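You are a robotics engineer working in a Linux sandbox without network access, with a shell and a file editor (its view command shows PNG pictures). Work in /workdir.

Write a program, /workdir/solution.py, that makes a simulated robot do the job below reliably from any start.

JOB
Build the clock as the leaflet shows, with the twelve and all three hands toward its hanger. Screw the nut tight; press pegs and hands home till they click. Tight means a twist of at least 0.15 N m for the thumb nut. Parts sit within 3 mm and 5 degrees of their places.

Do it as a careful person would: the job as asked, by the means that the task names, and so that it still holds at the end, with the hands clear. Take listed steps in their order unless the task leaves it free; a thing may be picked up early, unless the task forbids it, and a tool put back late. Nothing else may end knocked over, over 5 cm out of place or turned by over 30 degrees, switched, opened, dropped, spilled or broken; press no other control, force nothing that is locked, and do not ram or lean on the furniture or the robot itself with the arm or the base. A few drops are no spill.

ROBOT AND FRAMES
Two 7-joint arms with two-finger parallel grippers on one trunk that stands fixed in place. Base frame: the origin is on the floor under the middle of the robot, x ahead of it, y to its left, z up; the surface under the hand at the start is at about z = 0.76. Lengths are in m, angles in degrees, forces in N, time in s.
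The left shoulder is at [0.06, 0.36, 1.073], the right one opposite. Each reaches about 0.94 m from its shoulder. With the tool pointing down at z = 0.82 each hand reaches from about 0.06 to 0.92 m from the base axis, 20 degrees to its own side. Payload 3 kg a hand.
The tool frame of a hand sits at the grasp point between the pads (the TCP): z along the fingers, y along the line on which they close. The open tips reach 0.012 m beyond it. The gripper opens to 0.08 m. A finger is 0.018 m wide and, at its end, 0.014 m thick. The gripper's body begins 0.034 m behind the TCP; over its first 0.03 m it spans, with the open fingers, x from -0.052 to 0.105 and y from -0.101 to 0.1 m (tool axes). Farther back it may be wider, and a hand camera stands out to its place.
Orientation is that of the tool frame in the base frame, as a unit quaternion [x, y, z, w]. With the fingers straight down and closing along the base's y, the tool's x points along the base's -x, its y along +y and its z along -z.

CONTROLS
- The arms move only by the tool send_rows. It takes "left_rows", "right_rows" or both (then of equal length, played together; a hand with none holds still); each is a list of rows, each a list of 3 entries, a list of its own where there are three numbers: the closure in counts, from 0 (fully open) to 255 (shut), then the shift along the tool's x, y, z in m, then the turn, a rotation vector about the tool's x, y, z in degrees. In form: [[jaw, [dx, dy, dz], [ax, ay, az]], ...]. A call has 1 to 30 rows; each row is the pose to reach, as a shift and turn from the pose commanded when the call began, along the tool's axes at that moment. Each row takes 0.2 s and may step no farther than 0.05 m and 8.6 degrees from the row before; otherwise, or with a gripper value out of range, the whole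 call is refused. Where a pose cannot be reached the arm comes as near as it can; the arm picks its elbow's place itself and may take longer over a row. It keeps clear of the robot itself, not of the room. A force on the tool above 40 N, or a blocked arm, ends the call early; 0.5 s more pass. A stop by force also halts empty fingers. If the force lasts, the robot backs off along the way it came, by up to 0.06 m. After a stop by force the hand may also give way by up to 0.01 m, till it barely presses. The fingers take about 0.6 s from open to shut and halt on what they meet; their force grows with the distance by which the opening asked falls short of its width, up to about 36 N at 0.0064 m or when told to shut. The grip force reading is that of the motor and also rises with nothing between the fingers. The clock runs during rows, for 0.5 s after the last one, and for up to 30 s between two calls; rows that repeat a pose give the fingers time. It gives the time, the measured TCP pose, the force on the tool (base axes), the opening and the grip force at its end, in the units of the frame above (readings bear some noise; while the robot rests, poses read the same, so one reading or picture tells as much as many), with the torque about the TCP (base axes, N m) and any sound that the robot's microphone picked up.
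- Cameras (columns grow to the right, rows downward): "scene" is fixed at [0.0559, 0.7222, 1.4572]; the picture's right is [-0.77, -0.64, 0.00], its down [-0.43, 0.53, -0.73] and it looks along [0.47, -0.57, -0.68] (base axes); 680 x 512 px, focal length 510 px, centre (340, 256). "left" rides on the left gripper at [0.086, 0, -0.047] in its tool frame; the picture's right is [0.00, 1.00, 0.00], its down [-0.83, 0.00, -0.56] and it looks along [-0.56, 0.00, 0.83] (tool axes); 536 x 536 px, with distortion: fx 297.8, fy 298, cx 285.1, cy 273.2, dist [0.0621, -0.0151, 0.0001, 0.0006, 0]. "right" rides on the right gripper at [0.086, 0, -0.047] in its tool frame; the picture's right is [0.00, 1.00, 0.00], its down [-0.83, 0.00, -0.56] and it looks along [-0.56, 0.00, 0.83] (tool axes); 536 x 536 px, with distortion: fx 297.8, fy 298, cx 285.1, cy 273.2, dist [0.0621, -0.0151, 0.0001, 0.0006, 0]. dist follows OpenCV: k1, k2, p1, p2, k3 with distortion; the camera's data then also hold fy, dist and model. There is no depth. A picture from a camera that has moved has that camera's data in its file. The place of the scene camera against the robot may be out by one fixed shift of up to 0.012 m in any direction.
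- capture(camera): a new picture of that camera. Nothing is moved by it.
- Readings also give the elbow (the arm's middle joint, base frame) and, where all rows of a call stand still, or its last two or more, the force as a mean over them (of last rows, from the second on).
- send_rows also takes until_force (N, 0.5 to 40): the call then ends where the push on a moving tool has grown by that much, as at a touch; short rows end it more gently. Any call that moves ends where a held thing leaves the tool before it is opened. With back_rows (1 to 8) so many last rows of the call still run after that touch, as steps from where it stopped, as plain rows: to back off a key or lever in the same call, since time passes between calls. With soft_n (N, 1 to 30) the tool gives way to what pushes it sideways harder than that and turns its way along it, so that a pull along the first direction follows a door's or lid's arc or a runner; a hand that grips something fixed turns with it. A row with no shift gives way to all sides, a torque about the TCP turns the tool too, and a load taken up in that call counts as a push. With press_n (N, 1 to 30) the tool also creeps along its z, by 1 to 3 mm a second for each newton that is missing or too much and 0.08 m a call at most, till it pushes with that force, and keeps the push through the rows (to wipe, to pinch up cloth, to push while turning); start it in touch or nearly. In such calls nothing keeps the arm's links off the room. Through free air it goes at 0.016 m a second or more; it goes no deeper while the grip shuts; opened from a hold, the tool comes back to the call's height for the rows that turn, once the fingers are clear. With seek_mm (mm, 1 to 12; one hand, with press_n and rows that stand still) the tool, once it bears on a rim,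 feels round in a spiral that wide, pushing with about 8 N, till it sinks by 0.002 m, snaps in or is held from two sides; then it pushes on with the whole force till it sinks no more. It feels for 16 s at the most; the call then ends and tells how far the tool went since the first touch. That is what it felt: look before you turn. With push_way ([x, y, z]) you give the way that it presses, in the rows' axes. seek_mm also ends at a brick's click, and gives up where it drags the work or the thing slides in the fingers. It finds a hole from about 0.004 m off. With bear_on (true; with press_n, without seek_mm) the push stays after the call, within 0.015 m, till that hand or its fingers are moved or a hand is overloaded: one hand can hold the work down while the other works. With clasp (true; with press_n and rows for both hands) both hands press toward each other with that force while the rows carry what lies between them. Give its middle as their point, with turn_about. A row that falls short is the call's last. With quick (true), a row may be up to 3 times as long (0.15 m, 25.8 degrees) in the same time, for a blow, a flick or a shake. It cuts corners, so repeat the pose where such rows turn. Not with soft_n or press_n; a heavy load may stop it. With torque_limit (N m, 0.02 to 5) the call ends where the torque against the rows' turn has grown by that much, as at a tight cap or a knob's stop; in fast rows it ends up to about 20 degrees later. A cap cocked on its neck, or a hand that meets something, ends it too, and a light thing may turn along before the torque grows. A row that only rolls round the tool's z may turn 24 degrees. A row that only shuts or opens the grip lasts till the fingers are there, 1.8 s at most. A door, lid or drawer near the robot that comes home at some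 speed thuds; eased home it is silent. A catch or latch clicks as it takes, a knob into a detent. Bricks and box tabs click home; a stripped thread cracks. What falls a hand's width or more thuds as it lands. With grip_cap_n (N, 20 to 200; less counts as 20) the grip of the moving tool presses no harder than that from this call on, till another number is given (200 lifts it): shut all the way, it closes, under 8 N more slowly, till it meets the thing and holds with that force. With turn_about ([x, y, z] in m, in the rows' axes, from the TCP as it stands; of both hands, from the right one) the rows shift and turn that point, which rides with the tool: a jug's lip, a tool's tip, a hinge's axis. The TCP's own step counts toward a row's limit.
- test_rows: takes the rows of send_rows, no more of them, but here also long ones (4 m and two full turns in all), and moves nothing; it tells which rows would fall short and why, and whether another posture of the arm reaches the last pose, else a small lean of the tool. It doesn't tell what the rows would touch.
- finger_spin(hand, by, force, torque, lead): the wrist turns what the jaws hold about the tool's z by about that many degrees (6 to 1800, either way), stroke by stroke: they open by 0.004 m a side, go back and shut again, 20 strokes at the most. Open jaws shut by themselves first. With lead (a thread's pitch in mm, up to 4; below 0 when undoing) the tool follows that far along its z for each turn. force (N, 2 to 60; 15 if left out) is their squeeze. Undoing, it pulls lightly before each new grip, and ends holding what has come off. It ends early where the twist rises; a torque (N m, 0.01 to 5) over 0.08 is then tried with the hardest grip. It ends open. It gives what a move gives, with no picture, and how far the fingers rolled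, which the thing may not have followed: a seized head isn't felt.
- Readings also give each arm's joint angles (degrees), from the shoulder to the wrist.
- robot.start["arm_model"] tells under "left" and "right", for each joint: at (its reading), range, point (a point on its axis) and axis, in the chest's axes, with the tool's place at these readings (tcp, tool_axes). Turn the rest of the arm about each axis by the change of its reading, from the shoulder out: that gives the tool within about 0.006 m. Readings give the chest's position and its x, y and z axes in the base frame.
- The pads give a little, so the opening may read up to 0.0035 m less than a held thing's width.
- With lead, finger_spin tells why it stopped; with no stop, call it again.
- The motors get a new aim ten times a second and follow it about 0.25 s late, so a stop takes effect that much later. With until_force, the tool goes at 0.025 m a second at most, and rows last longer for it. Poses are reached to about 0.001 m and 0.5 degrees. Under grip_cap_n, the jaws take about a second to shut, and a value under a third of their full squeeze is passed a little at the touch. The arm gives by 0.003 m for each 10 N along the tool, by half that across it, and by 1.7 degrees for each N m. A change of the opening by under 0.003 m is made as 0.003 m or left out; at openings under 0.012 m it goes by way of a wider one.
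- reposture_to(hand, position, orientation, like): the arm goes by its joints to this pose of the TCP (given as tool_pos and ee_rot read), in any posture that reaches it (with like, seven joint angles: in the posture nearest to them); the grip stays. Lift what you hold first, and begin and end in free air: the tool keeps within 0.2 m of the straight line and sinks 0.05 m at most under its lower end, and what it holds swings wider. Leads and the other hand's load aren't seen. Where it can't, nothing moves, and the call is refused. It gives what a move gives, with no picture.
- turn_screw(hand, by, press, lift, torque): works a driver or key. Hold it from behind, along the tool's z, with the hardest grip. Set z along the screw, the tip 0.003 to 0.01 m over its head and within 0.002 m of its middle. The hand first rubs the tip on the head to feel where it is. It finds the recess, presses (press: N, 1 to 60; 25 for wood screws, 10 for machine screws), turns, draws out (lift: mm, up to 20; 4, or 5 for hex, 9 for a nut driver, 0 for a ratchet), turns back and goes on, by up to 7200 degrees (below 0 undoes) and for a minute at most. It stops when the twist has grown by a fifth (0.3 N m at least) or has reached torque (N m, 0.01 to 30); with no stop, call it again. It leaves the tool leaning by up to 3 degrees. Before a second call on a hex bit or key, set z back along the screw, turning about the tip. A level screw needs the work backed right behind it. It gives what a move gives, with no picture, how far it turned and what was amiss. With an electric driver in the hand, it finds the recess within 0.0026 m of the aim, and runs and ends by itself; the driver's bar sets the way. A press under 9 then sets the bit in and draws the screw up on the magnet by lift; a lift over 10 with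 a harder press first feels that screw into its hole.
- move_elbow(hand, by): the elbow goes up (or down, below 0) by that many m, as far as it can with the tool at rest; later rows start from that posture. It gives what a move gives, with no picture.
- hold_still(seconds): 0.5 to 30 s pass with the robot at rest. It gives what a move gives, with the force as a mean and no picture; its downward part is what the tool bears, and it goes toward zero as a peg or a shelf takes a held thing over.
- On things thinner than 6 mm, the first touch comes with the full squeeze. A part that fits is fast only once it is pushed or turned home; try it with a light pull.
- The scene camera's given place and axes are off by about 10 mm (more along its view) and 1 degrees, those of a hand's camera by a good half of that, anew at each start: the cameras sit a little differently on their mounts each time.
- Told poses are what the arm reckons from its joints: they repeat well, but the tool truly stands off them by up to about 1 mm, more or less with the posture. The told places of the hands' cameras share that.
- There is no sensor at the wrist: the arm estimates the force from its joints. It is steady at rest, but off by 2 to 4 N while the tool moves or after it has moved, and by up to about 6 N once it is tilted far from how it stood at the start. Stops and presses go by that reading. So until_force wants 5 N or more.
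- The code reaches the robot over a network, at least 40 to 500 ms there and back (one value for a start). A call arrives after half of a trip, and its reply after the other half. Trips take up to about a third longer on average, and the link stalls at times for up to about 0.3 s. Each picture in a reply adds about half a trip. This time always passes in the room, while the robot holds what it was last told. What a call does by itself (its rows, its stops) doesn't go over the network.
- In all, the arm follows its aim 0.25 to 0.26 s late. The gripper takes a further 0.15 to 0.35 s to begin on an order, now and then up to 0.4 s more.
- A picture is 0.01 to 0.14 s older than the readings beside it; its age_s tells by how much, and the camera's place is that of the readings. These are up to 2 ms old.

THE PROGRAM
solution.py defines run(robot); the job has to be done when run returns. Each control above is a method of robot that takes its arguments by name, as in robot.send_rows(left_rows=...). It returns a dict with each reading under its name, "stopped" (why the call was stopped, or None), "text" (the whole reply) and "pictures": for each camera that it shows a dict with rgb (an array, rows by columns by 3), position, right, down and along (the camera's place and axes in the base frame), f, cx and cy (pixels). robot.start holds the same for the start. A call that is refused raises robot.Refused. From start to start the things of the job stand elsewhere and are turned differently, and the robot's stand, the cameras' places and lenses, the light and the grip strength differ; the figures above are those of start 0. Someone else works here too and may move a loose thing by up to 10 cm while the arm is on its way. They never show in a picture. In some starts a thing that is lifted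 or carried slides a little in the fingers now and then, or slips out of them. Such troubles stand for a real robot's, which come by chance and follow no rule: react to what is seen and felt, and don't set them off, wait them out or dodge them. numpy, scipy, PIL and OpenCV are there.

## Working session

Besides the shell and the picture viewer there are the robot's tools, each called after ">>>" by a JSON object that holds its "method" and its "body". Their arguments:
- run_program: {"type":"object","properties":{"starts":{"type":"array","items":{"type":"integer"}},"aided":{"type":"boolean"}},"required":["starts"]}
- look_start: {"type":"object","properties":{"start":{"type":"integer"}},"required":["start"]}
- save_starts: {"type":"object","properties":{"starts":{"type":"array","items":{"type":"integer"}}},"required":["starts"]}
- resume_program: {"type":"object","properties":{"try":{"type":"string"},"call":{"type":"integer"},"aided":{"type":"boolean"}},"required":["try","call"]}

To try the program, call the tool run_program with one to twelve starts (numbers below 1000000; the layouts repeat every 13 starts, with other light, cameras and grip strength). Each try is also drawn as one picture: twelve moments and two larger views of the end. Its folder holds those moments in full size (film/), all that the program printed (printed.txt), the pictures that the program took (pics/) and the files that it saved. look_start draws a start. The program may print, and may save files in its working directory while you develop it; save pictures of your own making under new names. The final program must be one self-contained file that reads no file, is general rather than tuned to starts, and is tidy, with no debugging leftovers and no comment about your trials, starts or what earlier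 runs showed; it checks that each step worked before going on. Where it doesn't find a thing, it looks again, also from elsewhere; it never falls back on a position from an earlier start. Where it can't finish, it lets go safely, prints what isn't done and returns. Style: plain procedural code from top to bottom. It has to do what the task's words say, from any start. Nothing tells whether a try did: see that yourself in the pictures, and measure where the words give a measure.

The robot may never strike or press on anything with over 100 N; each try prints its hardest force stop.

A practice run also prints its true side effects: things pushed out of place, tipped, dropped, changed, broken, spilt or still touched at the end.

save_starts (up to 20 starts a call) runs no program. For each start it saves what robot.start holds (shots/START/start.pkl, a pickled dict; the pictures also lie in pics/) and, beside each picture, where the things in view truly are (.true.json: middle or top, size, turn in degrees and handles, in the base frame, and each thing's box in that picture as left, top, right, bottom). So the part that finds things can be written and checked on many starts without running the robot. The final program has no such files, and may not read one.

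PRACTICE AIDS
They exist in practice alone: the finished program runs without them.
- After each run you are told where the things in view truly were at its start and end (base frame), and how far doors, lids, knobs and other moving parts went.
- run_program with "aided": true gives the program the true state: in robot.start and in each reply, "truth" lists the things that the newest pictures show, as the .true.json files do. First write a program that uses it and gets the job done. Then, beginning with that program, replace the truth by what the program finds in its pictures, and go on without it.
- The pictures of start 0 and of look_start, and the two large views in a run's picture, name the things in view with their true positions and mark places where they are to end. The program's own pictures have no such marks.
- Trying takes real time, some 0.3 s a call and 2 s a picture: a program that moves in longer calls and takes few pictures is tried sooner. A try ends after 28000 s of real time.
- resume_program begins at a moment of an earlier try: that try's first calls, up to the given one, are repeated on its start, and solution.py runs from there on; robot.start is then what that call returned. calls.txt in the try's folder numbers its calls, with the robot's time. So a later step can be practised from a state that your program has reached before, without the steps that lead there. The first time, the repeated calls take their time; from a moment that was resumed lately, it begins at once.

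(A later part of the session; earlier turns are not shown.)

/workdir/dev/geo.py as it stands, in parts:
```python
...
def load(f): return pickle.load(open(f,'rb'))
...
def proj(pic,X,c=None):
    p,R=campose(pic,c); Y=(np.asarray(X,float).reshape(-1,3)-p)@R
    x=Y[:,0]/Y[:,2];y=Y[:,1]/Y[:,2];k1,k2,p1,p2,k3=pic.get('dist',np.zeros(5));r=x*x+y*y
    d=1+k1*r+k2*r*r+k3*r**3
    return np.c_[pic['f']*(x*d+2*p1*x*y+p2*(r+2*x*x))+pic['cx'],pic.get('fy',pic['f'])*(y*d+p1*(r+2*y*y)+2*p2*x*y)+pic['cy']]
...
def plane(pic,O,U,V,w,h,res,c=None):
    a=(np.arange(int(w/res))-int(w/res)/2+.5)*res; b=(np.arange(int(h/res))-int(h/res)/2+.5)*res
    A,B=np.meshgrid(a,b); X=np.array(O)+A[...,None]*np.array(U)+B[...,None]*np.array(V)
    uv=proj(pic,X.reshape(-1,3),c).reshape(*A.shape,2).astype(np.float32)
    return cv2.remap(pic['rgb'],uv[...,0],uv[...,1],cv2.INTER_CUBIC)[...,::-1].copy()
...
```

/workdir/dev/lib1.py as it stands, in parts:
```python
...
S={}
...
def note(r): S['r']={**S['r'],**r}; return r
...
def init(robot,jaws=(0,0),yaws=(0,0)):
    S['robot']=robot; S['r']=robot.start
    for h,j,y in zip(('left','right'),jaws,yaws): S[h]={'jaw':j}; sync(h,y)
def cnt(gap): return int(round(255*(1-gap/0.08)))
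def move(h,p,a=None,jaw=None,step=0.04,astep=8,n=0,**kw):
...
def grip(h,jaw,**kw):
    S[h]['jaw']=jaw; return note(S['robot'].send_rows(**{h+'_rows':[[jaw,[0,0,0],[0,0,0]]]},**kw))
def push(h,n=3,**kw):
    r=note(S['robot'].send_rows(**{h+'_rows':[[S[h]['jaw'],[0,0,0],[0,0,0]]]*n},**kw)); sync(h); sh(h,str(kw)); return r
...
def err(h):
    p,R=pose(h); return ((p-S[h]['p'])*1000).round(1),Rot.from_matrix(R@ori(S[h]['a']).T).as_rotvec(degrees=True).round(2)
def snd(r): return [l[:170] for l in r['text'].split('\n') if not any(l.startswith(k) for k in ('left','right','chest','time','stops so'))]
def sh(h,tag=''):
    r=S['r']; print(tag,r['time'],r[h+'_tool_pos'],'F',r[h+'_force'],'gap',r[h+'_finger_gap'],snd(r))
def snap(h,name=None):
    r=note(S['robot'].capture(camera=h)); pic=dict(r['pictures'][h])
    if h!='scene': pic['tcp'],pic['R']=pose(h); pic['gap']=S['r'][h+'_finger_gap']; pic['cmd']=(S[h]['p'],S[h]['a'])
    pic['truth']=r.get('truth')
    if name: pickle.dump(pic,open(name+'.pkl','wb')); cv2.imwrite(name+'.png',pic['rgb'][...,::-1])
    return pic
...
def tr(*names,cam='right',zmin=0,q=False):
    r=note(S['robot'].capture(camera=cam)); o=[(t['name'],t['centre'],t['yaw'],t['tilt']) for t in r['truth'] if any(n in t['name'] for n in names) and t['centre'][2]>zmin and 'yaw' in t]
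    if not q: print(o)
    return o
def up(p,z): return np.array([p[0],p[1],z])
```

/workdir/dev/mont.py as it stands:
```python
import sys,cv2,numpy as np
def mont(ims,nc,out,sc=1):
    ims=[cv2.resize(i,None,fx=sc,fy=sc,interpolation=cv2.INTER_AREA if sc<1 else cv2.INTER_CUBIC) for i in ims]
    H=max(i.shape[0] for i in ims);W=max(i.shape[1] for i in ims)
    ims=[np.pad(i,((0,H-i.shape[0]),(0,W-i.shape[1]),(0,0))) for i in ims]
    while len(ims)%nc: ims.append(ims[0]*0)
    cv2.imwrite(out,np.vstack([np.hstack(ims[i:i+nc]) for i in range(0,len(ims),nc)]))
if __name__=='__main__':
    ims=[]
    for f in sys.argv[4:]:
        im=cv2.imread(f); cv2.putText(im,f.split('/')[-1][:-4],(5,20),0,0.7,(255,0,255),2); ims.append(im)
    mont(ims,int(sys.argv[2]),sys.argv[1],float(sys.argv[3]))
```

View /workdir/runs/019_start13/film.png

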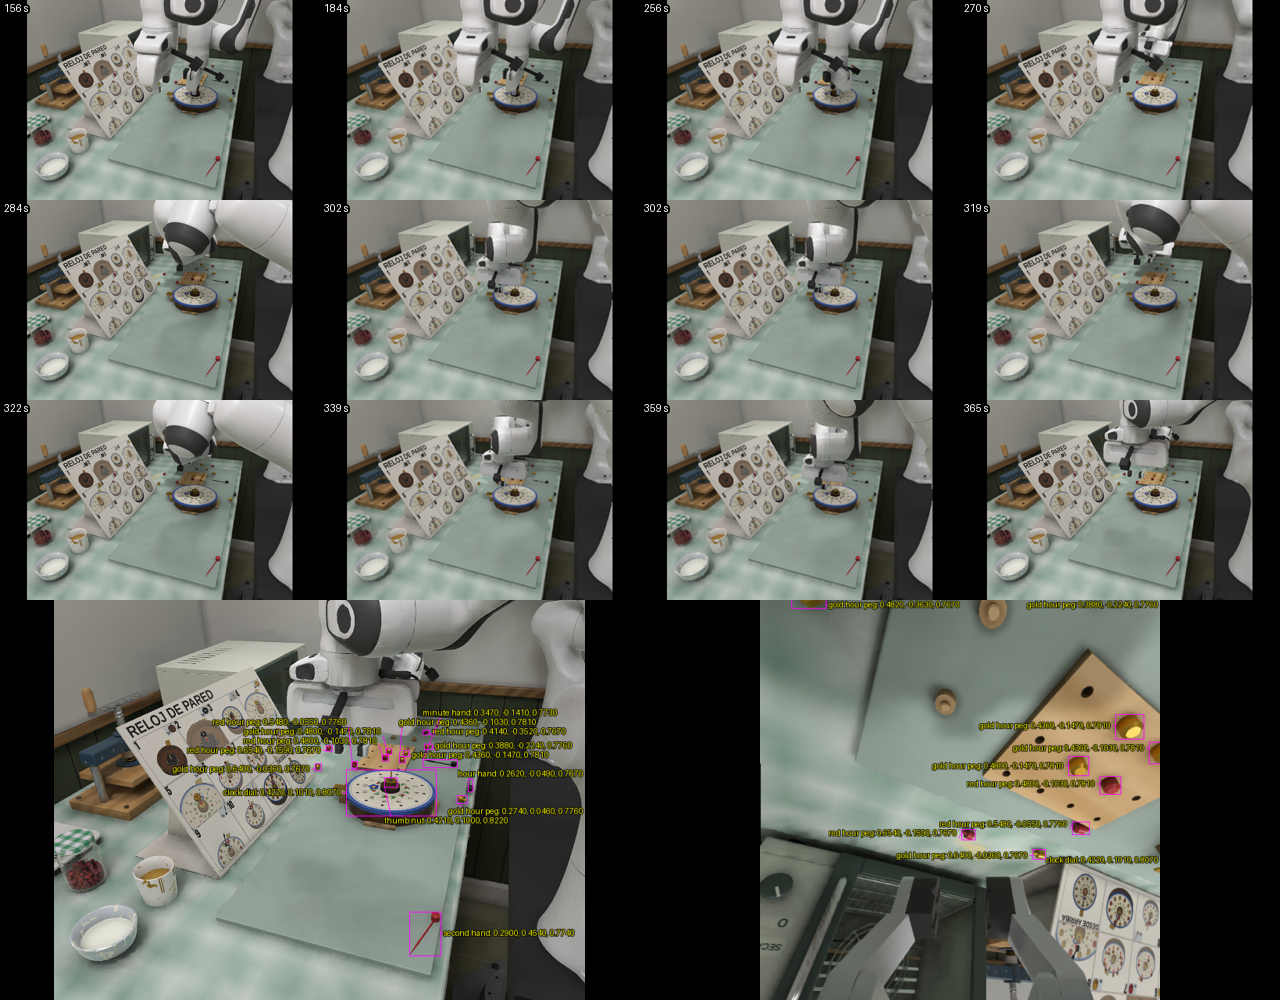

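```bash
cd /workdir; cat > dev/kin.py <<'EOF'
import numpy as np,pickle
from scipy.spatial.transform import Rotation as Rot
st=pickle.load(open('/workdir/shots/0/start.pkl','rb'))
M=st['arm_model']; CH=np.array([0,0,1.0732])
DOWN=np.diag([-1.,1.,-1.])
def ori(a): return Rot.from_euler('ZYX',[a[0],a[1],-a[2]],degrees=True).as_matrix()@DOWN
def fk(h,q):
    m=M[h]; R=np.eye(3); t=np.zeros(3); P=[];A=[]
    for p,w,at,a in zip(m['point'],m['axis'],m['at'],q):
        p=R@p+t; w=R@w; w=w/np.linalg.norm(w); P.append(p+CH); A.append(w)
        Q=Rot.from_rotvec(w*np.radians(a-at)).as_matrix(); R=Q@R; t=Q@(t-p)+p
    return R@m['tcp']+t+CH,R@np.array(m['tool_axes']).T,np.array(P),np.array(A)
def ik(h,p,R,q,q3=0):
    q=np.array(q,float); q[2]=q3; f=[0,1,3,4,5,6]
    for i in range(60):
        t,Q,P,A=fk(h,q); e=np.r_[p-t,0.3*Rot.from_matrix(R@Q.T).as_rotvec()]
        if np.abs(e).max()<1e-5: break
        J=np.r_[np.cross(A,t-P).T,0.3*A.T][:,f]
        d=np.degrees(np.linalg.solve(J.T@J+1e-4*np.eye(6),J.T@e)); q[f]+=d*min(1,15/np.abs(d).max())
    return q,np.abs(e).max(),np.linalg.svd(J,compute_uv=False)[-1] if i else 1
def track(h,p,a,q3=0):
    s=np.array(M[h]['point'][0]); az=np.degrees(np.arctan2(p[1]-s[1],p[0]-s[0]))
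    q=[az,20,0,130,0,30,az-a[0] if h=='right' else 0]
    if h=='left': q=[-az,20,0,130,0,30,a[0]-az]
    for k in np.linspace(0,1,8): q,e,sv=ik(h,p,ori([a[0],a[1]*k,a[2]*k]),q,q3*k)
    return q,e,sv
if __name__=='__main__':
    np.set_printoptions(precision=2,suppress=True,linewidth=150)
    print(M['left']['axis'])
    for H in ([0.42,-0.12,0.87],[0.57,-0.22,0.87],[0.57,-0.12,0.87],[0.42,0.1,0.9],[0.57,0.0,0.9],[0.42,0.33,0.85],[0.57,0.23,0.85],[0.57,0.33,0.85]):
        for h,a in (('right',[90,-45,0]),('left',[-90,-45,0])):
            for q3 in (-25,0,25):
                q,e,sv=track(h,np.array(H),a,q3); print(H,h,q.round(),round(e,4),round(sv,3),fk(h,q)[2][3])
EOF
python dev/kin.py
```

```text
[[0.0, 0.0, -1.0], [0.2902, 0.957, 0.0], [-0.1924, 0.0584, -0.9796], [0.36, 0.9328, -0.0151], [-0.8199, 0.3241, 0.472], [0.3675, 0.93, -0.0002], [-0.0006, 0.0005, 1.0]]
[0.42, -0.12, 0.87] right [  50.    5.  -25.  151.   89.   42. -144.] 0.0 0.106 [ 0.15 -0.31  1.38]
[0.42, -0.12, 0.87] right [  25.    4.    0.  151.   88.   40. -144.] 0.0 0.105 [ 0.16 -0.32  1.38]
[0.42, -0.12, 0.87] right [   0.    5.   25.  151.   87.   38. -144.] 0.0 0.102 [ 0.16 -0.33  1.38]
[0.42, -0.12, 0.87] left [  75.   24.  -25.  125.  104.   34. -128.] 0.0 0.099 [0.14 0.18 1.33]
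[0.42, -0.12, 0.87] left [  52.   22.    0.  125.  101.   26. -131.] 0.0 0.082 [0.18 0.21 1.33]
[0.42, -0.12, 0.87] left [  29.   25.   25.  124.   97.   18. -133.] 0.0 0.065 [0.22 0.23 1.33]
[0.57, -0.22, 0.87] right [  29.   21.  -25.  129.   72.   57. -140.] 0.0 0.145 [ 0.24 -0.3   1.34]
[0.57, -0.22, 0.87] right [   5.   19.    0.  129.   66.   51. -137.] 0.0 0.132 [ 0.24 -0.34  1.35]
[0.57, -0.22, 0.87] right [ -19.   21.   25.  130.   58.   44. -134.] 0.0 0.118 [ 0.24 -0.39  1.34]
[0.57, -0.22, 0.87] left [  65.   48.  -25.   88.   88.   42. -106.] 0.0 0.108 [0.21 0.12 1.23]
[0.57, -0.22, 0.87] left [  47.   45.    0.   88.   72.   31. -103.] 0.0 0.088 [0.25 0.15 1.24]
[0.57, -0.22, 0.87] left [ 27.  48.  25.  91.  49.  20. -94.] 0.0 0.066 [0.3  0.2  1.23]
[0.57, -0.12, 0.87] right [  41.   23.  -25.  126.   80.   53. -135.] 0.0 0.135 [ 0.23 -0.26  1.33]
[0.57, -0.12, 0.87] right [  17.   21.    0.  126.   73.   45. -133.] 0.0 0.121 [ 0.24 -0.3   1.34]
[0.57, -0.12, 0.87] right [  -7.   23.   25.  127.   65.   38. -130.] 0.0 0.105 [ 0.25 -0.35  1.34]
[0.57, -0.12, 0.87] left [  61.   38.  -25.  104.   90.   45. -117.] 0.0 0.117 [0.21 0.15 1.27]
[0.57, -0.12, 0.87] left [  40.   35.    0.  104.   78.   34. -116.] 0.0 0.096 [0.25 0.2  1.28]
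[0.57, -0.12, 0.87] left [  19.   38.   25.  106.   63.   23. -111.] 0.0 0.074 [0.29 0.25 1.28]
[0.42, 0.1, 0.9] right [  74.   18.  -25.  129.   99.   33. -126.] 0.0 0.096 [ 0.14 -0.21  1.35]
[0.42, 0.1, 0.9] right [  50.   17.    0.  129.   96.   27. -127.] 0.0 0.083 [ 0.17 -0.23  1.35]
[0.42, 0.1, 0.9] right [  27.   18.   25.  129.   92.   21. -128.] 0.0 0.07 [ 0.2  -0.25  1.35]
[0.42, 0.1, 0.9] left [  53.    0.  -25.  151.   85.   39. -137.] 0.0 0.101 [0.13 0.32 1.39]
[0.42, 0.1, 0.9] left [  28.    0.    0.  151.   85.   39. -137.] 0.0 0.103 [0.13 0.32 1.39]
[0.42, 0.1, 0.9] left [   3.    0.   25.  151.   85.   39. -137.] 0.0 0.104 [0.13 0.32 1.39]
[0.57, 0.0, 0.9] right [  52.   25.  -25.  118.   83.   48. -124.] 0.0 0.125 [ 0.21 -0.22  1.33]
[0.57, 0.0, 0.9] right [  30.   23.    0.  119.   75.   39. -123.] 0.0 0.109 [ 0.23 -0.26  1.33]
[0.57, 0.0, 0.9] right [   7.   25.   25.  120.   66.   32. -119.] 0.0 0.093 [ 0.26 -0.3   1.33]
[0.57, 0.0, 0.9] left [  52.   25.  -25.  118.   83.   48. -124.] 0.0 0.125 [0.21 0.22 1.33]
[0.57, 0.0, 0.9] left [  30.   23.    0.  119.   75.   39. -123.] 0.0 0.109 [0.23 0.26 1.33]
[0.57, 0.0, 0.9] left [   7.   25.   25.  120.   66.   32. -119.] 0.0 0.093 [0.26 0.3  1.33]
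[0.42, 0.33, 0.85] right [  82.   51.  -25.   87.   97.   31. -101.] 0.0 0.089 [ 0.13 -0.07  1.21]
[0.42, 0.33, 0.85] right [  64.   48.    0.   87.   82.   18. -100.] 0.0 0.065 [ 0.19 -0.1   1.22]
[0.42, 0.33, 0.85] right [ 45.  51.  25.  90.  57.   6. -90.] 0.0 0.038 [ 0.24 -0.13  1.21]
[0.42, 0.33, 0.85] left [  14.    6.  -25.  153.   63.   54. -154.] 0.0 0.127 [0.17 0.37 1.38]
[0.42, 0.33, 0.85] left [ -11.    5.    0.  154.   61.   52. -153.] 0.0 0.134 [0.17 0.38 1.38]
[0.42, 0.33, 0.85] left [ -36.    6.   25.  154.   60.   50. -152.] 0.0 0.13 [0.17 0.39 1.38]
[0.57, 0.23, 0.85] right [  65.   52.  -25.   85.   90.   42. -106.] 0.0 0.106 [ 0.22 -0.11  1.21]
[0.57, 0.23, 0.85] right [  47.   49.    0.   85.   73.   30. -104.] 0.0 0.086 [ 0.26 -0.15  1.22]
[0.57, 0.23, 0.85] right [ 28.  52.  25.  88.  49.  19. -94.] 0.0 0.064 [ 0.3  -0.19  1.21]
[0.57, 0.23, 0.85] left [  28.   24.  -25.  128.   74.   58. -143.] 0.0 0.145 [0.25 0.3  1.33]
[0.57, 0.23, 0.85] left [   4.   22.    0.  129.   66.   50. -140.] 0.0 0.131 [0.25 0.35 1.34]
[0.57, 0.23, 0.85] left [ -20.   23.   25.  130.   58.   43. -136.] 0.0 0.115 [0.25 0.39 1.33]
[0.57, 0.33, 0.85] right [ 46. 105. -25. -11.  58.  52. -52.] 0.0 0.085 [ 0.28 -0.18  0.92]
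[0.57, 0.33, 0.85] right [ 49. 106.   0. -11.  35.  54. -54.] 0.0 0.09 [ 0.24 -0.15  0.91]
[0.57, 0.33, 0.85] right [ 52. 105.  25. -11.  12.  55. -56.] 0.0 0.092 [ 0.21 -0.11  0.92]
[0.57, 0.33, 0.85] left [  16.   24.  -25.  126.   65.   64. -147.] 0.0 0.148 [0.26 0.34 1.33]
[0.57, 0.33, 0.85] left [  -8.   22.    0.  127.   57.   56. -143.] 0.0 0.141 [0.25 0.39 1.33]
[0.57, 0.33, 0.85] left [ -33.   24.   25.  128.   48.   49. -138.] 0.0 0.126 [0.24 0.44 1.33]
```

```bash
cd /workdir; cat >> dev/lib1.py <<'EOF'
def fk(h,q):
    m=S['model'][h]; CH=np.array(S['r']['chest position']); R=np.eye(3); t=np.zeros(3); P=[];A=[]
    for p,w,at,a in zip(m['point'],m['axis'],m['at'],q):
        p=R@p+t; w=R@w; w=w/np.linalg.norm(w); P.append(p+CH); A.append(w)
        Q=Rot.from_rotvec(w*np.radians(a-at)).as_matrix(); R=Q@R; t=Q@(t-p)+p
    return R@m['tcp']+t+CH,R@np.array(m['tool_axes']).T,np.array(P),np.array(A)
def ik(h,p,R,q,q3=0):
    q=np.array(q,float); q[2]=q3; f=[0,1,3,4,5,6]
    for i in range(60):
        t,Q,P,A=fk(h,q); e=np.r_[p-t,0.3*Rot.from_matrix(R@Q.T).as_rotvec()]
        if np.abs(e).max()<1e-5: break
        J=np.r_[np.cross(A,t-P).T,0.3*A.T][:,f]
        d=np.degrees(np.linalg.solve(J.T@J+1e-4*np.eye(6),J.T@e)); q[f]+=d*min(1,15/np.abs(d).max())
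    return q
def track(h,p,a,q3=0):
    s=np.array(S['model'][h]['point'][0]); az=np.degrees(np.arctan2(p[1]-s[1],p[0]-s[0])); g=1 if h=='right' else -1
    q=[g*az,20,0,130,0,30,g*(az-a[0])]
    for k in np.linspace(0,1,8): q=ik(h,p,ori([a[0],a[1]*k,a[2]*k]),q,q3*k)
    return q
def go(h,p,a,q3=0):
    a=np.array((list(a)+[0,0])[:3],float); p=np.array(p,float); q=track(h,p,a,q3); t0=S['r']['time']; w=time.time()
    q0=np.array(S['r'][h+'_joint angles']); zs=[fk(h,q0+(q-q0)*k)[0] for k in np.linspace(0,1,9)]
    r=note(S['robot'].reposture_to(hand=h,position=p.tolist(),orientation=Rot.from_matrix(ori(a)).as_quat().tolist(),like=q.tolist()))
    S[h].update(p=p,a=a,want=a); print('go',h,round(r['time']-t0,1),round(time.time()-w,1),*err(h),q.round(),r[h+'_joint angles'],'minz',min(z[2] for z in zs).round(3),snd(r))
    if r['stopped']: raise SystemExit
EOF
cat > dev/e18.py <<'EOF'
def run(robot):
    init(robot,(cnt(.06),cnt(.028))); S['model']=pickle.load(open('/workdir/shots/0/start.pkl','rb'))['arm_model'] if 'arm_model' not in robot.start else robot.start['arm_model']
    SH=np.array([0.4228,0.1005,0])
    g,r='right','left'
    for k,(P,d,z0,hole) in enumerate([([0.388,-0.224],201,0.769,0),([0.654,-0.159],171,0.760,90)]):
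        u=np.array([np.cos(np.radians(d)),np.sin(np.radians(d)),0]); T=up(P,0)+0.0125*u; yaw=(d+180+100)%360-100
        go(g,up(T,0.87),[yaw]); grip(g,cnt(0.014)); move(g,up(T,0.80)); snap(g,f'a{k}'); move(g,up(T,z0+0.0135),until_force=8); grip(g,255); sh(g,'grip')
        if S['r'][g+'_finger_gap']<0.003: return
        move(g,up(T,0.86)); snap(g,f'b{k}')
        H=np.array([0.48,-0.16,0.865])
        go(g,H,[90,-45],-20)
        Rg=ori([90,-45,0]); Q=H+Rg@[-0.025,0,0.0065]; ax=Rg[:,0]
        go(r,Q-ax*0.09,[-90,-45],-20); move(r,Q-ax*0.03,jaw=cnt(0.028)); snap(r,f'c{k}'); snap(g,f'd{k}')
        if move(r,Q,step=0.01,until_force=8)['stopped']: sh(r); return
        sh(r,'at'); print(*err(r),S['r'][r+'_joint angles']); snap(r,f'e{k}'); snap('scene',f's{k}')
        grip(r,255); sh(r,'took'); sh(g); grip(g,cnt(0.02)); sh(r); move(r,Q-ax*0.06); snap(r,f'f{k}'); tr('peg',cam=r,zmin=0.8)
        go(g,[0.5,-0.3,0.92],[0])
        Q=SH+0.072*np.array([np.cos(np.radians(hole)),-np.sin(np.radians(hole)),0])
        go(r,up(Q,0.90),[-90 if hole==0 else 0,0]); move(r,up(Q,0.835)); sh(r); tr('peg',cam=r,zmin=0.8); snap(r,f'g{k}')
        move(r,up(Q,0.818),step=0.002,until_force=5); sh(r,'touch'); push(r,press_n=14,seek_mm=3)
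        grip(r,cnt(0.028)); move(r,up(Q,0.90)); tr('peg',cam=r,zmin=0.8); go(r,[0.45,0.3,0.95],[0])
EOF
cat dev/lib1.py dev/e18.py > solution.py
```

```text
(no output)
```

>>> {"method": "resume_program", "body": {"try": "013_start13", "call": 53, "aided": true}}

```text
start 13: the program ran to its end; ended at 312 s after 38 calls; force stops 0; side effects: clock peg11 on the floor; picture: runs/020_start13/film.png
truly, at the start (base frame, m): rubber washer middle [0.495, -0.27, 0.779], turned -90.0 degrees; clock dial middle [0.474, 0.387, 0.778], turned 38.0 degrees; brass washer middle [0.435, -0.27, 0.779], turned -90.0 degrees; thumb nut middle [0.525, -0.315, 0.773], turned -42.0 degrees; gold hour peg middle [0.273, 0.043, 0.776], turned 66.0 degrees; gold hour peg middle [0.64, -0.036, 0.767], turned 102.0 degrees; red hour peg middle [0.48, -0.103, 0.781], turned -90.0 degrees; gold hour peg middle [0.436, -0.147, 0.781], turned -90.0 degrees; gold hour peg middle [0.482, -0.363, 0.767], turned 45.0 degrees; red hour peg middle [0.414, -0.352, 0.767], turned 88.0 degrees; gold hour peg middle [0.48, -0.147, 0.781], turned -90.0 degrees; gold hour peg middle [0.436, -0.103, 0.781], turned -90.0 degrees; red hour peg middle [0.654, -0.159, 0.767], turned 81.0 degrees; gold hour peg middle [0.39, -0.228, 0.776], turned 107.0 degrees; gold hour peg middle [0.272, -0.12, 0.776], turned 137.0 degrees; red hour peg middle [0.551, -0.053, 0.776], turned -2.0 degrees
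truly, at the end (base frame, m): clock dial middle [0.423, 0.101, 0.807], turned -90.0 degrees; thumb nut middle [0.423, 0.1, 0.822], turned -64.0 degrees; gold hour peg middle [0.274, 0.046, 0.776], turned 67.0 degrees; gold hour peg middle [0.64, -0.036, 0.767], turned 102.0 degrees; red hour peg middle [0.48, -0.103, 0.781], turned -90.0 degrees; gold hour peg middle [0.436, -0.147, 0.781], turned -90.0 degrees; gold hour peg middle [0.482, -0.363, 0.767], turned 45.0 degrees; red hour peg middle [0.414, -0.352, 0.767], turned 88.0 degrees; gold hour peg middle [0.48, -0.147, 0.781], turned -90.0 degrees; gold hour peg middle [0.436, -0.103, 0.781], turned -90.0 degrees; red hour peg middle [0.655, -0.161, 0.767], turned -10.0 degrees; gold hour peg middle [0.496, 0.101, 0.808], turned -135.0 degrees; hour hand middle [0.272, -0.047, 0.773], turned -173.0 degrees; minute hand middle [0.347, -0.141, 0.773], turned -99.0 degrees; second hand middle [0.29, 0.454, 0.774], turned -17.0 degrees; drying box door middle [0.801, -0.176, 0.887], turned to 0.0 degrees (shut 0.0, open 110.0)
truly, parts that move: drying box door turns from 0 (shut) to 110 (open) degrees: 0 at the start, 0 to 0 on the way, 0 at the end
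go right 2.1 1.7 [-0.1  0.4  0.1] [0.23 0.04 0.09] [ 23. -10.   0. 167.  -0.  23.   2.] [24.5, -9.5, -2.1, 166.6, -0.3, 23.0, 1.6] minz 0.87 []
grip 265.2 [0.3769, -0.228, 0.7827] F [0.8, -1.1, 0.5] gap 0.0049 []
go right 4.8 5.5 [-0.3  0.5  0. ] [-0.03 -0.19 -0.17] [  36.   11.  -20.  144.   81.   47. -143.] [33.5, 10.7, -17.9, 143.6, 80.8, 46.6, -143.3] minz 0.85 []
go left 3.5 4.3 [-0.2 -0.5  0.2] [-0.    0.22 -0.09] [  62.   15.  -20.  126.   85.   36. -118.] [57.9, 14.7, -16.0, 126.1, 83.6, 35.1, -117.2] minz 0.942 []
at 277.9 [0.4803, -0.1378, 0.8779] F [-1.8, 1.7, 3.1] gap 0.0283 []
[ 0.2 -0.  -0.1] [0.05 0.09 0.01] [60.2, 28.4, -13.7, 115.4, 93.0, 33.5, -121.3]
took 280.1 [0.4802, -0.1378, 0.8781] F [-1.2, 1.2, 1.6] gap 0.0129 []
 280.1 [0.48, -0.1599, 0.865] F [-0.3, 0.5, -1.1] gap 0.0049 []
 281.1 [0.4804, -0.1378, 0.878] F [-0.6, 0.9, 1.4] gap 0.0129 []
[('gold hour peg', [0.48, -0.104, 0.912], -140.0, 41)]
go right 4.8 5.2 [-0.1  0.2  0.2] [ 0.   -0.23  0.11] [  8.  -3.   0. 148.  -0.  35.   8.] [7.8, -2.9, 0.0, 147.7, 0.0, 35.1, 7.7] minz 0.865 []
go left 3.0 3.7 [-0.4  0.1  0. ] [ 0.   -0.16 -0.16] [ 31.   9.   0. 136.   0.  35. -59.] [31.9, 8.6, -1.0, 136.2, 0.2, 35.1, -59.4] minz 0.9 []
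 290.9 [0.4941, 0.1006, 0.8352] F [-0.9, -0.5, 0.9] gap 0.0129 []
[('gold hour peg', [0.494, 0.101, 0.823], -132.0, 4)]
touch 293.2 [0.4951, 0.1005, 0.8264] F [0.8, -0.8, 1.4] gap 0.0129 ["stopped in row 6 (left hand): the force on the tool changed by as much as was asked; the commanded pose now lies on the row's line, as far along as the tool got"]
{'press_n': 14, 'seek_mm': 3} 299.1 [0.4952, 0.1009, 0.8182] F [0.3, 0.1, 2.6] gap 0.0126 ['the left tool went since the first touch: [0.0001, 0.0007, -0.0084]', 'stopped in row 3 (left hand): it sank and bears again, or is held from two sides; the commanded pose is now the measured one']
[('gold hour peg', [0.496, 0.101, 0.808], -135.0, 0)]
go left 2.6 1.4 [0.4 0.3 0.7] [ 0.11 -0.11  0.23] [  9. -15.   0. 155.   0.  40.   9.] [9.2, -15.2, -0.5, 155.3, -0.3, 39.7, 9.2] minz 0.9 []
go right 2.6 1.3 [0.5 0.2 0.1] [0.02 0.23 0.05] [ 19.  27.   0. 113.  -0.  40.  28.] [19.0, 27.1, 0.3, 112.5, 0.0, 40.5, 28.2] minz 0.87 []
grip 312.2 [0.6423, -0.1575, 0.7846] F [0.6, -0.2, -0.5] gap 0.0 []
```

```bash
cd /workdir; cat runs/020*/printed.txt | head -22; cd runs/020*; python ../../dev/mont.py /tmp/a.png 4 0.75 a0.png b0.png c0.png d0.png e0.png f0.png g0.png s0.png
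```

```text
go right 2.1 1.7 [-0.1  0.4  0.1] [0.23 0.04 0.09] [ 23. -10.   0. 167.  -0.  23.   2.] [24.5, -9.5, -2.1, 166.6, -0.3, 23.0, 1.6] minz 0.87 []
grip 265.2 [0.3769, -0.228, 0.7827] F [0.8, -1.1, 0.5] gap 0.0049 []
go right 4.8 5.5 [-0.3  0.5  0. ] [-0.03 -0.19 -0.17] [  36.   11.  -20.  144.   81.   47. -143.] [33.5, 10.7, -17.9, 143.6, 80.8, 46.6, -143.3] minz 0.85 []
go left 3.5 4.3 [-0.2 -0.5  0.2] [-0.    0.22 -0.09] [  62.   15.  -20.  126.   85.   36. -118.] [57.9, 14.7, -16.0, 126.1, 83.6, 35.1, -117.2] minz 0.942 []
at 277.9 [0.4803, -0.1378, 0.8779] F [-1.8, 1.7, 3.1] gap 0.0283 []
[ 0.2 -0.  -0.1] [0.05 0.09 0.01] [60.2, 28.4, -13.7, 115.4, 93.0, 33.5, -121.3]
took 280.1 [0.4802, -0.1378, 0.8781] F [-1.2, 1.2, 1.6] gap 0.0129 []
 280.1 [0.48, -0.1599, 0.865] F [-0.3, 0.5, -1.1] gap 0.0049 []
 281.1 [0.4804, -0.1378, 0.878] F [-0.6, 0.9, 1.4] gap 0.0129 []
[('gold hour peg', [0.48, -0.104, 0.912], -140.0, 41)]
go right 4.8 5.2 [-0.1  0.2  0.2] [ 0.   -0.23  0.11] [  8.  -3.   0. 148.  -0.  35.   8.] [7.8, -2.9, 0.0, 147.7, 0.0, 35.1, 7.7] minz 0.865 []
go left 3.0 3.7 [-0.4  0.1  0. ] [ 0.   -0.16 -0.16] [ 31.   9.   0. 136.   0.  35. -59.] [31.9, 8.6, -1.0, 136.2, 0.2, 35.1, -59.4] minz 0.9 []
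 290.9 [0.4941, 0.1006, 0.8352] F [-0.9, -0.5, 0.9] gap 0.0129 []
[('gold hour peg', [0.494, 0.101, 0.823], -132.0, 4)]
touch 293.2 [0.4951, 0.1005, 0.8264] F [0.8, -0.8, 1.4] gap 0.0129 ["stopped in row 6 (left hand): the force on the tool changed by as much as was asked; the commanded pose now lies on the row's line, as far along as the tool got"]
{'press_n': 14, 'seek_mm': 3} 299.1 [0.4952, 0.1009, 0.8182] F [0.3, 0.1, 2.6] gap 0.0126 ['the left tool went since the first touch: [0.0001, 0.0007, -0.0084]', 'stopped in row 3 (left hand): it sank and bears again, or is held from two sides; the commanded pose is now the measured one']
[('gold hour peg', [0.496, 0.101, 0.808], -135.0, 0)]
go left 2.6 1.4 [0.4 0.3 0.7] [ 0.11 -0.11  0.23] [  9. -15.   0. 155.   0.  40.   9.] [9.2, -15.2, -0.5, 155.3, -0.3, 39.7, 9.2] minz 0.9 []
go right 2.6 1.3 [0.5 0.2 0.1] [0.02 0.23 0.05] [ 19.  27.   0. 113.  -0.  40.  28.] [19.0, 27.1, 0.3, 112.5, 0.0, 40.5, 28.2] minz 0.87 []
grip 312.2 [0.6423, -0.1575, 0.7846] F [0.6, -0.2, -0.5] gap 0.0 []
```

View /tmp/a.png

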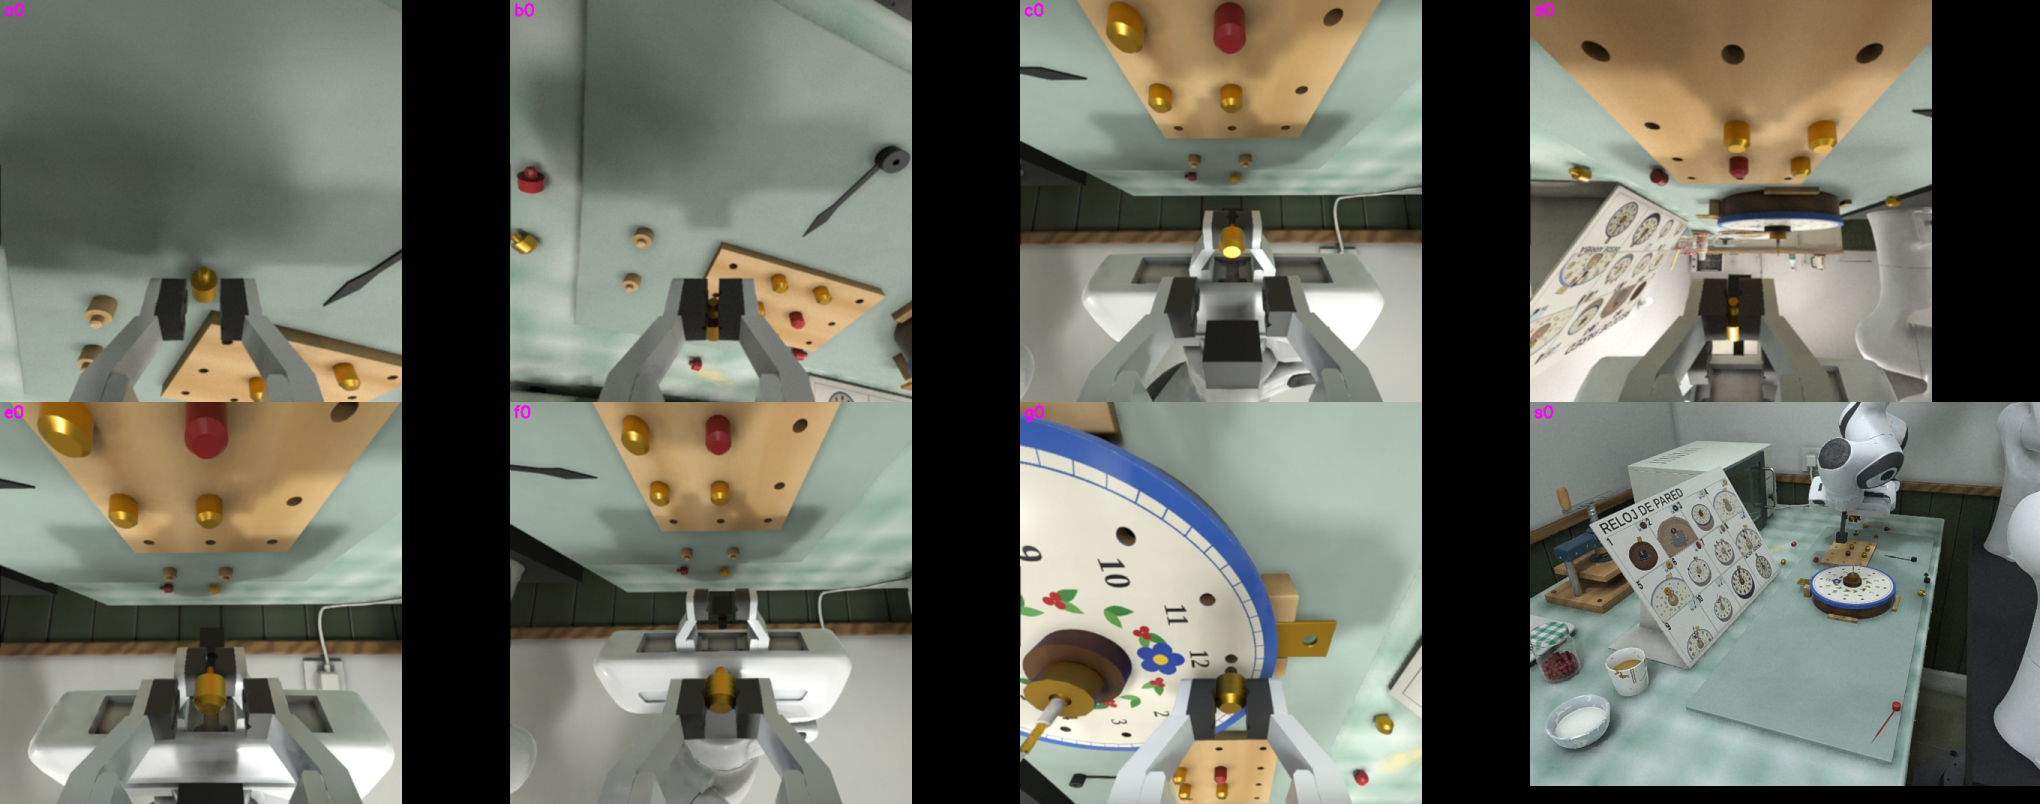

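```bash
cd /workdir; stat -c '%y %n' runs/004_start*/L.pkl runs/004_start*/R2.pkl runs/008*/printed.txt runs/012*/solution.py runs/012*/printed.txt runs/012*/n2.pkl runs/012*/n3.pkl runs/012*/n4.pkl runs/020*/*.pkl | cut -c12-22,36- | sort | awk '{printf "%s %s | ",$1,$2} NR%4==0{print ""}'; python - <<'EOF'
import json,glob,pickle
for s in range(13):
    W=None;out=[]
    fs=glob.glob(f'shots/{s}/**/*.true.json',recursive=True)
    th=[]
    for f in fs:
        d=json.load(open(f)); th+=d if isinstance(d,list) else d['things']
    for f in glob.glob(f'runs/004_start{s}/*.pkl'): th+=pickle.load(open(f,'rb'))['truth'] or []
    g={t['name']:t for t in th}
    W=g['rubber washer']['centre']
    print(s,W[:2],[(n[6:10],round(g[n]['centre'][0]-W[0],3),round(g[n]['centre'][1]-W[1],3),g[n].get('yaw')) for n in ('clock leaflet','paint cup','drying box door','clock dial','thumb nut') if n in g])
EOF
```

```text
19:24:13.27 runs/004_start7/L.pkl | 19:24:13.78 runs/004_start1/L.pkl | 19:24:13.78 runs/004_start3/L.pkl | 19:24:13.81 runs/004_start12/L.pkl | 
19:24:20.28 runs/004_start12/R2.pkl | 19:24:21.10 runs/004_start7/R2.pkl | 19:24:21.80 runs/004_start1/R2.pkl | 19:24:22.00 runs/004_start3/R2.pkl | 
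19:24:54.24 runs/004_start6/L.pkl | 19:24:54.38 runs/004_start10/L.pkl | 19:25:00.65 runs/004_start10/R2.pkl | 19:25:01.90 runs/004_start6/R2.pkl | 
19:25:02.45 runs/004_start2/L.pkl | 19:25:03.99 runs/004_start5/L.pkl | 19:25:08.97 runs/004_start2/R2.pkl | 19:25:11.13 runs/004_start5/R2.pkl | 
19:25:39.85 runs/004_start9/L.pkl | 19:25:42.26 runs/004_start4/L.pkl | 19:25:46.26 runs/004_start8/L.pkl | 19:25:46.63 runs/004_start9/R2.pkl | 
19:25:50.47 runs/004_start4/R2.pkl | 19:25:52.88 runs/004_start8/R2.pkl | 19:25:54.36 runs/004_start11/L.pkl | 19:26:00.62 runs/004_start11/R2.pkl | 
19:37:43.71 runs/008_start0/printed.txt | 19:37:48.77 runs/008_start5/printed.txt | 19:37:54.32 runs/008_start3/printed.txt | 19:52:02.92 runs/012_start13/solution.py | 
19:53:21.34 runs/012_start13/n2.pkl | 19:53:28.87 runs/012_start13/n3.pkl | 19:56:58.93 runs/012_start13/printed.txt | 19:56:59.77 runs/012_start13/n4.pkl | 
21:09:09.88 runs/020_start13/a0.pkl | 21:09:15.52 runs/020_start13/b0.pkl | 21:09:27.40 runs/020_start13/c0.pkl | 21:09:28.50 runs/020_start13/d0.pkl | 
21:09:31.47 runs/020_start13/e0.pkl | 21:09:32.28 runs/020_start13/s0.pkl | 21:09:37.96 runs/020_start13/f0.pkl | 21:09:50.57 runs/020_start13/g0.pkl | 
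21:10:20.48 runs/020_start13/a1.pkl | 0 [0.495, -0.27] [('dial', -0.021, 0.657, 38.0), ('nut', 0.03, -0.045, -42.0)]
1 [0.645, -0.27] [('dial', -0.055, 0.758, -120.0), ('nut', -0.094, 0.072, 178.0)]
2 [0.645, -0.32] [('dial', -0.024, 0.651, -178.0), ('nut', -0.11, 0.043, 80.0)]
3 [0.645, -0.27] [('dial', -0.006, 0.69, -19.0), ('nut', 0.093, 0.021, -29.0)]
4 [0.495, -0.37] [('dial', 0.002, 0.683, 174.0), ('nut', -0.19, 0.066, 158.0)]
5 [0.645, -0.27] [('dial', -0.02, 0.605, 50.0), ('nut', -0.057, -0.145, -21.0)]
6 [0.645, -0.27] [('dial', -0.007, 0.659, -101.0), ('nut', 0.029, -0.09, 114.0)]
7 [0.645, -0.27] [('dial', -0.054, 0.711, -7.0), ('nut', -0.139, -0.057, 106.0)]
8 [0.645, -0.27] [('dial', -0.02, 0.605, 50.0), ('nut', -0.121, -0.035, 90.0)]
9 [0.645, -0.27] [('dial', -0.02, 0.605, 50.0), ('nut', -0.157, -0.024, 88.0)]
10 [0.595, -0.32] [('dial', -0.02, 0.605, 50.0), ('nut', -0.115, 0.04, -75.0)]
11 [0.645, -0.27] [('dial', -0.048, 0.623, 98.0), ('nut', 0.001, -0.046, -69.0)]
12 [0.545, -0.37] [('dial', 0.007, 0.714, -79.0), ('nut', 0.049, 0.027, 160.0)]
```

```bash
cd /workdir; python - <<'EOF'
import sys; sys.path.insert(0,'dev')
from geo import *; from mont import mont
Ws={0:(.495,-.27),2:(.645,-.32),4:(.495,-.37),10:(.595,-.32),12:(.545,-.37)}
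ims=[]
for s in range(1,13):
    W=Ws.get(s,(.645,-.27)); C=np.array([W[0]-.075,W[1]+.37,.765]); o=[]
    for n in 'LR':
        p=load(f'runs/004_start{s}/{n}.pkl'); o.append(plane(p,C+[.1,-.05,0],[0,-1,0],[-1,0,0],1.1,.56,.002))
    im=o[0].copy(); im[:,250:]=o[1][:,250:]
    cv2.putText(im,str(s),(5,20),0,.7,(255,0,255),2)
    for x in (.2,.25,.3): cv2.line(im,(0,int(140-(x-.1)/.002)),(8,int(140-(x-.1)/.002)),(0,0,255),1)
    ims.append(im)
mont(ims,3,'/tmp/a.png',1)
EOF
```

```text
(no output)
```

View /tmp/a.png

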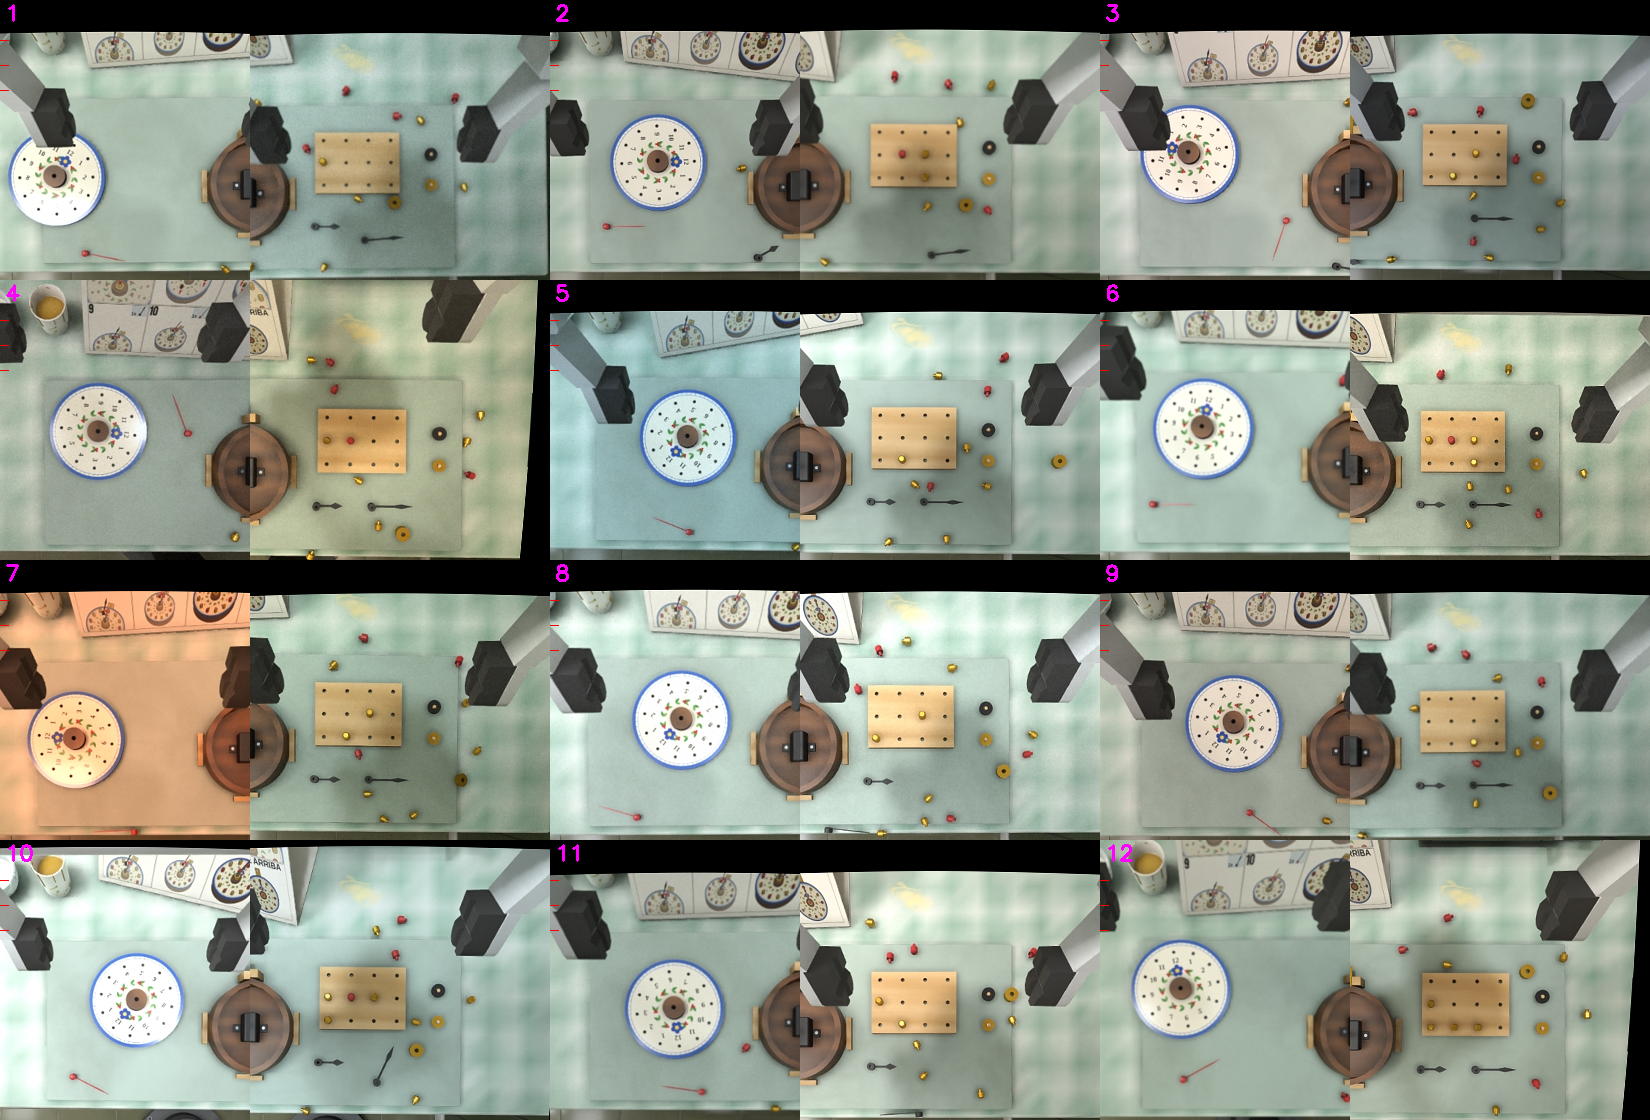

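```bash
cd /workdir; cat > /tmp/c1.py <<'EOF'
import sys; sys.path.insert(0,'dev')
from geo import *; from mont import mont
Ws={0:(.495,-.27),2:(.645,-.32),4:(.495,-.37),10:(.595,-.32),12:(.545,-.37)}
np.set_printoptions(precision=2,suppress=True,linewidth=170)
def feat(rgb): 
    L=np.log(cv2.GaussianBlur(rgb.astype(np.float32),(0,0),0.7)+8); return L
def samp(L,p,X,r=1):
    uv=proj(p,X); o=[]
    for u,v in uv.round().astype(int):
        if r<=u<536-r and r<=v<536-r: o.append(L[v-r:v+r+1,u-r:u+r+1].reshape(-1,3))
    return np.vstack(o) if o else np.zeros((0,3))
def uv(l): return np.c_[l[:,0]-l[:,1],l[:,1]-l[:,2],l[:,1]]
for s in range(1,13):
    W=np.array(Ws.get(s,(.645,-.27))+(0,)); C=W+[-.075,.37,0]; T=W+[-.015,.145,0]
    p=load(f'runs/004_start{s}/R2.pkl'); L=feat(p['rgb'])
    m=np.median(samp(L,p,[W+[x,y,.769] for x in np.arange(-.2,-.09,.01) for y in np.arange(.05,.25,.02)]),0)
    row=[np.exp(m)-8]
    row.append(np.median(uv(samp(L,p,[T+[x,y,.779] for x in (-.022,.022) for y in (-.044,0,.044)])-m),0))
    for n in ('gold','red','thumb','minute'):
        X=[t['centre'] for t in p['truth'] if n in t['name']]
        a=uv(samp(L,p,X)-m) if X else np.zeros((0,3))
        row.append(np.median(a,0) if len(a) else np.zeros(3))
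    row.append(np.median(uv(samp(L,p,[C+[x,-.086,.798] for x in (-.01,0,.01)],0)-m),0))
    print(s,*row)
EOF
python /tmp/c1.py
```

```text
1 [122.31 140.71 133.67] [0.26 0.26 0.15] [ 0.26  0.43 -0.37] [ 0.   -0.01  0.19] [ 0.21  0.31 -0.14] [0. 0. 0.] [ 0.19  0.07 -0.37]
2 [159.16 173.12 157.9 ] [0.21 0.23 0.2 ] [ 0.21  0.36 -0.39] [ 1.03  0.17 -1.11] [ 0.34  0.99 -0.24] [0. 0. 0.] [ 0.34  0.13 -0.57]
3 [118.03 131.41 125.96] [0.27 0.26 0.21] [ 0.32  1.04 -0.37] [ 0.97 -0.06 -1.07] [0. 0. 0.] [0. 0. 0.] [ 0.34  0.13 -0.61]
4 [163.8  168.9  139.47] [ 0.26  0.26 -0.04] [ 0.24  0.85 -0.16] [ 0.87 -0.   -1.31] [0. 0. 0.] [0. 0. 0.] [ 0.31  0.13 -0.9 ]
5 [129.59 145.07 135.49] [0.27 0.23 0.25] [ 0.35  0.98 -0.16] [ 1.27 -0.07 -1.57] [0. 0. 0.] [0. 0. 0.] [ 0.35  0.13 -0.48]
6 [168.76 176.89 155.44] [0.18 0.26 0.21] [ 0.24  0.54 -0.15] [ 0.73  0.16 -0.41] [0. 0. 0.] [0. 0. 0.] [ 0.3   0.12 -0.42]
7 [122.31 139.92 122.99] [0.28 0.24 0.2 ] [ 0.38  0.99 -0.38] [ 0.88 -0.05 -1.  ] [0. 0. 0.] [0. 0. 0.] [ 0.3   0.21 -0.8 ]
8 [152.69 169.72 158.48] [0.23 0.23 0.2 ] [ 0.33  1.01 -0.19] [ 1.1  -0.08 -0.97] [0. 0. 0.] [0. 0. 0.] [ 0.36  0.13 -0.59]
9 [111.93 125.16 116.28] [0.26 0.25 0.17] [ 0.32  0.98 -0.19] [ 0.42 -0.03 -0.36] [0. 0. 0.] [0. 0. 0.] [ 0.34  0.15 -0.47]
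10 [154.05 178.04 170.98] [ 0.22  0.21 -0.16] [ 0.35  1.11 -0.32] [ 0.97 -0.01 -0.98] [0. 0. 0.] [0. 0. 0.] [ 0.36  0.16 -0.81]
11 [155.12 165.58 151.71] [0.26 0.25 0.19] [ 0.27  0.46 -0.12] [0. 0. 0.] [0. 0. 0.] [-0.08  0.03 -0.54] [ 0.34  0.14 -0.4 ]
12 [151.96 163.89 149.13] [0.25 0.22 0.01] [ 0.28  0.27 -0.27] [ 0.94 -0.04 -0.73] [0. 0. 0.] [0. 0. 0.] [ 0.35  0.19 -1.04]
```

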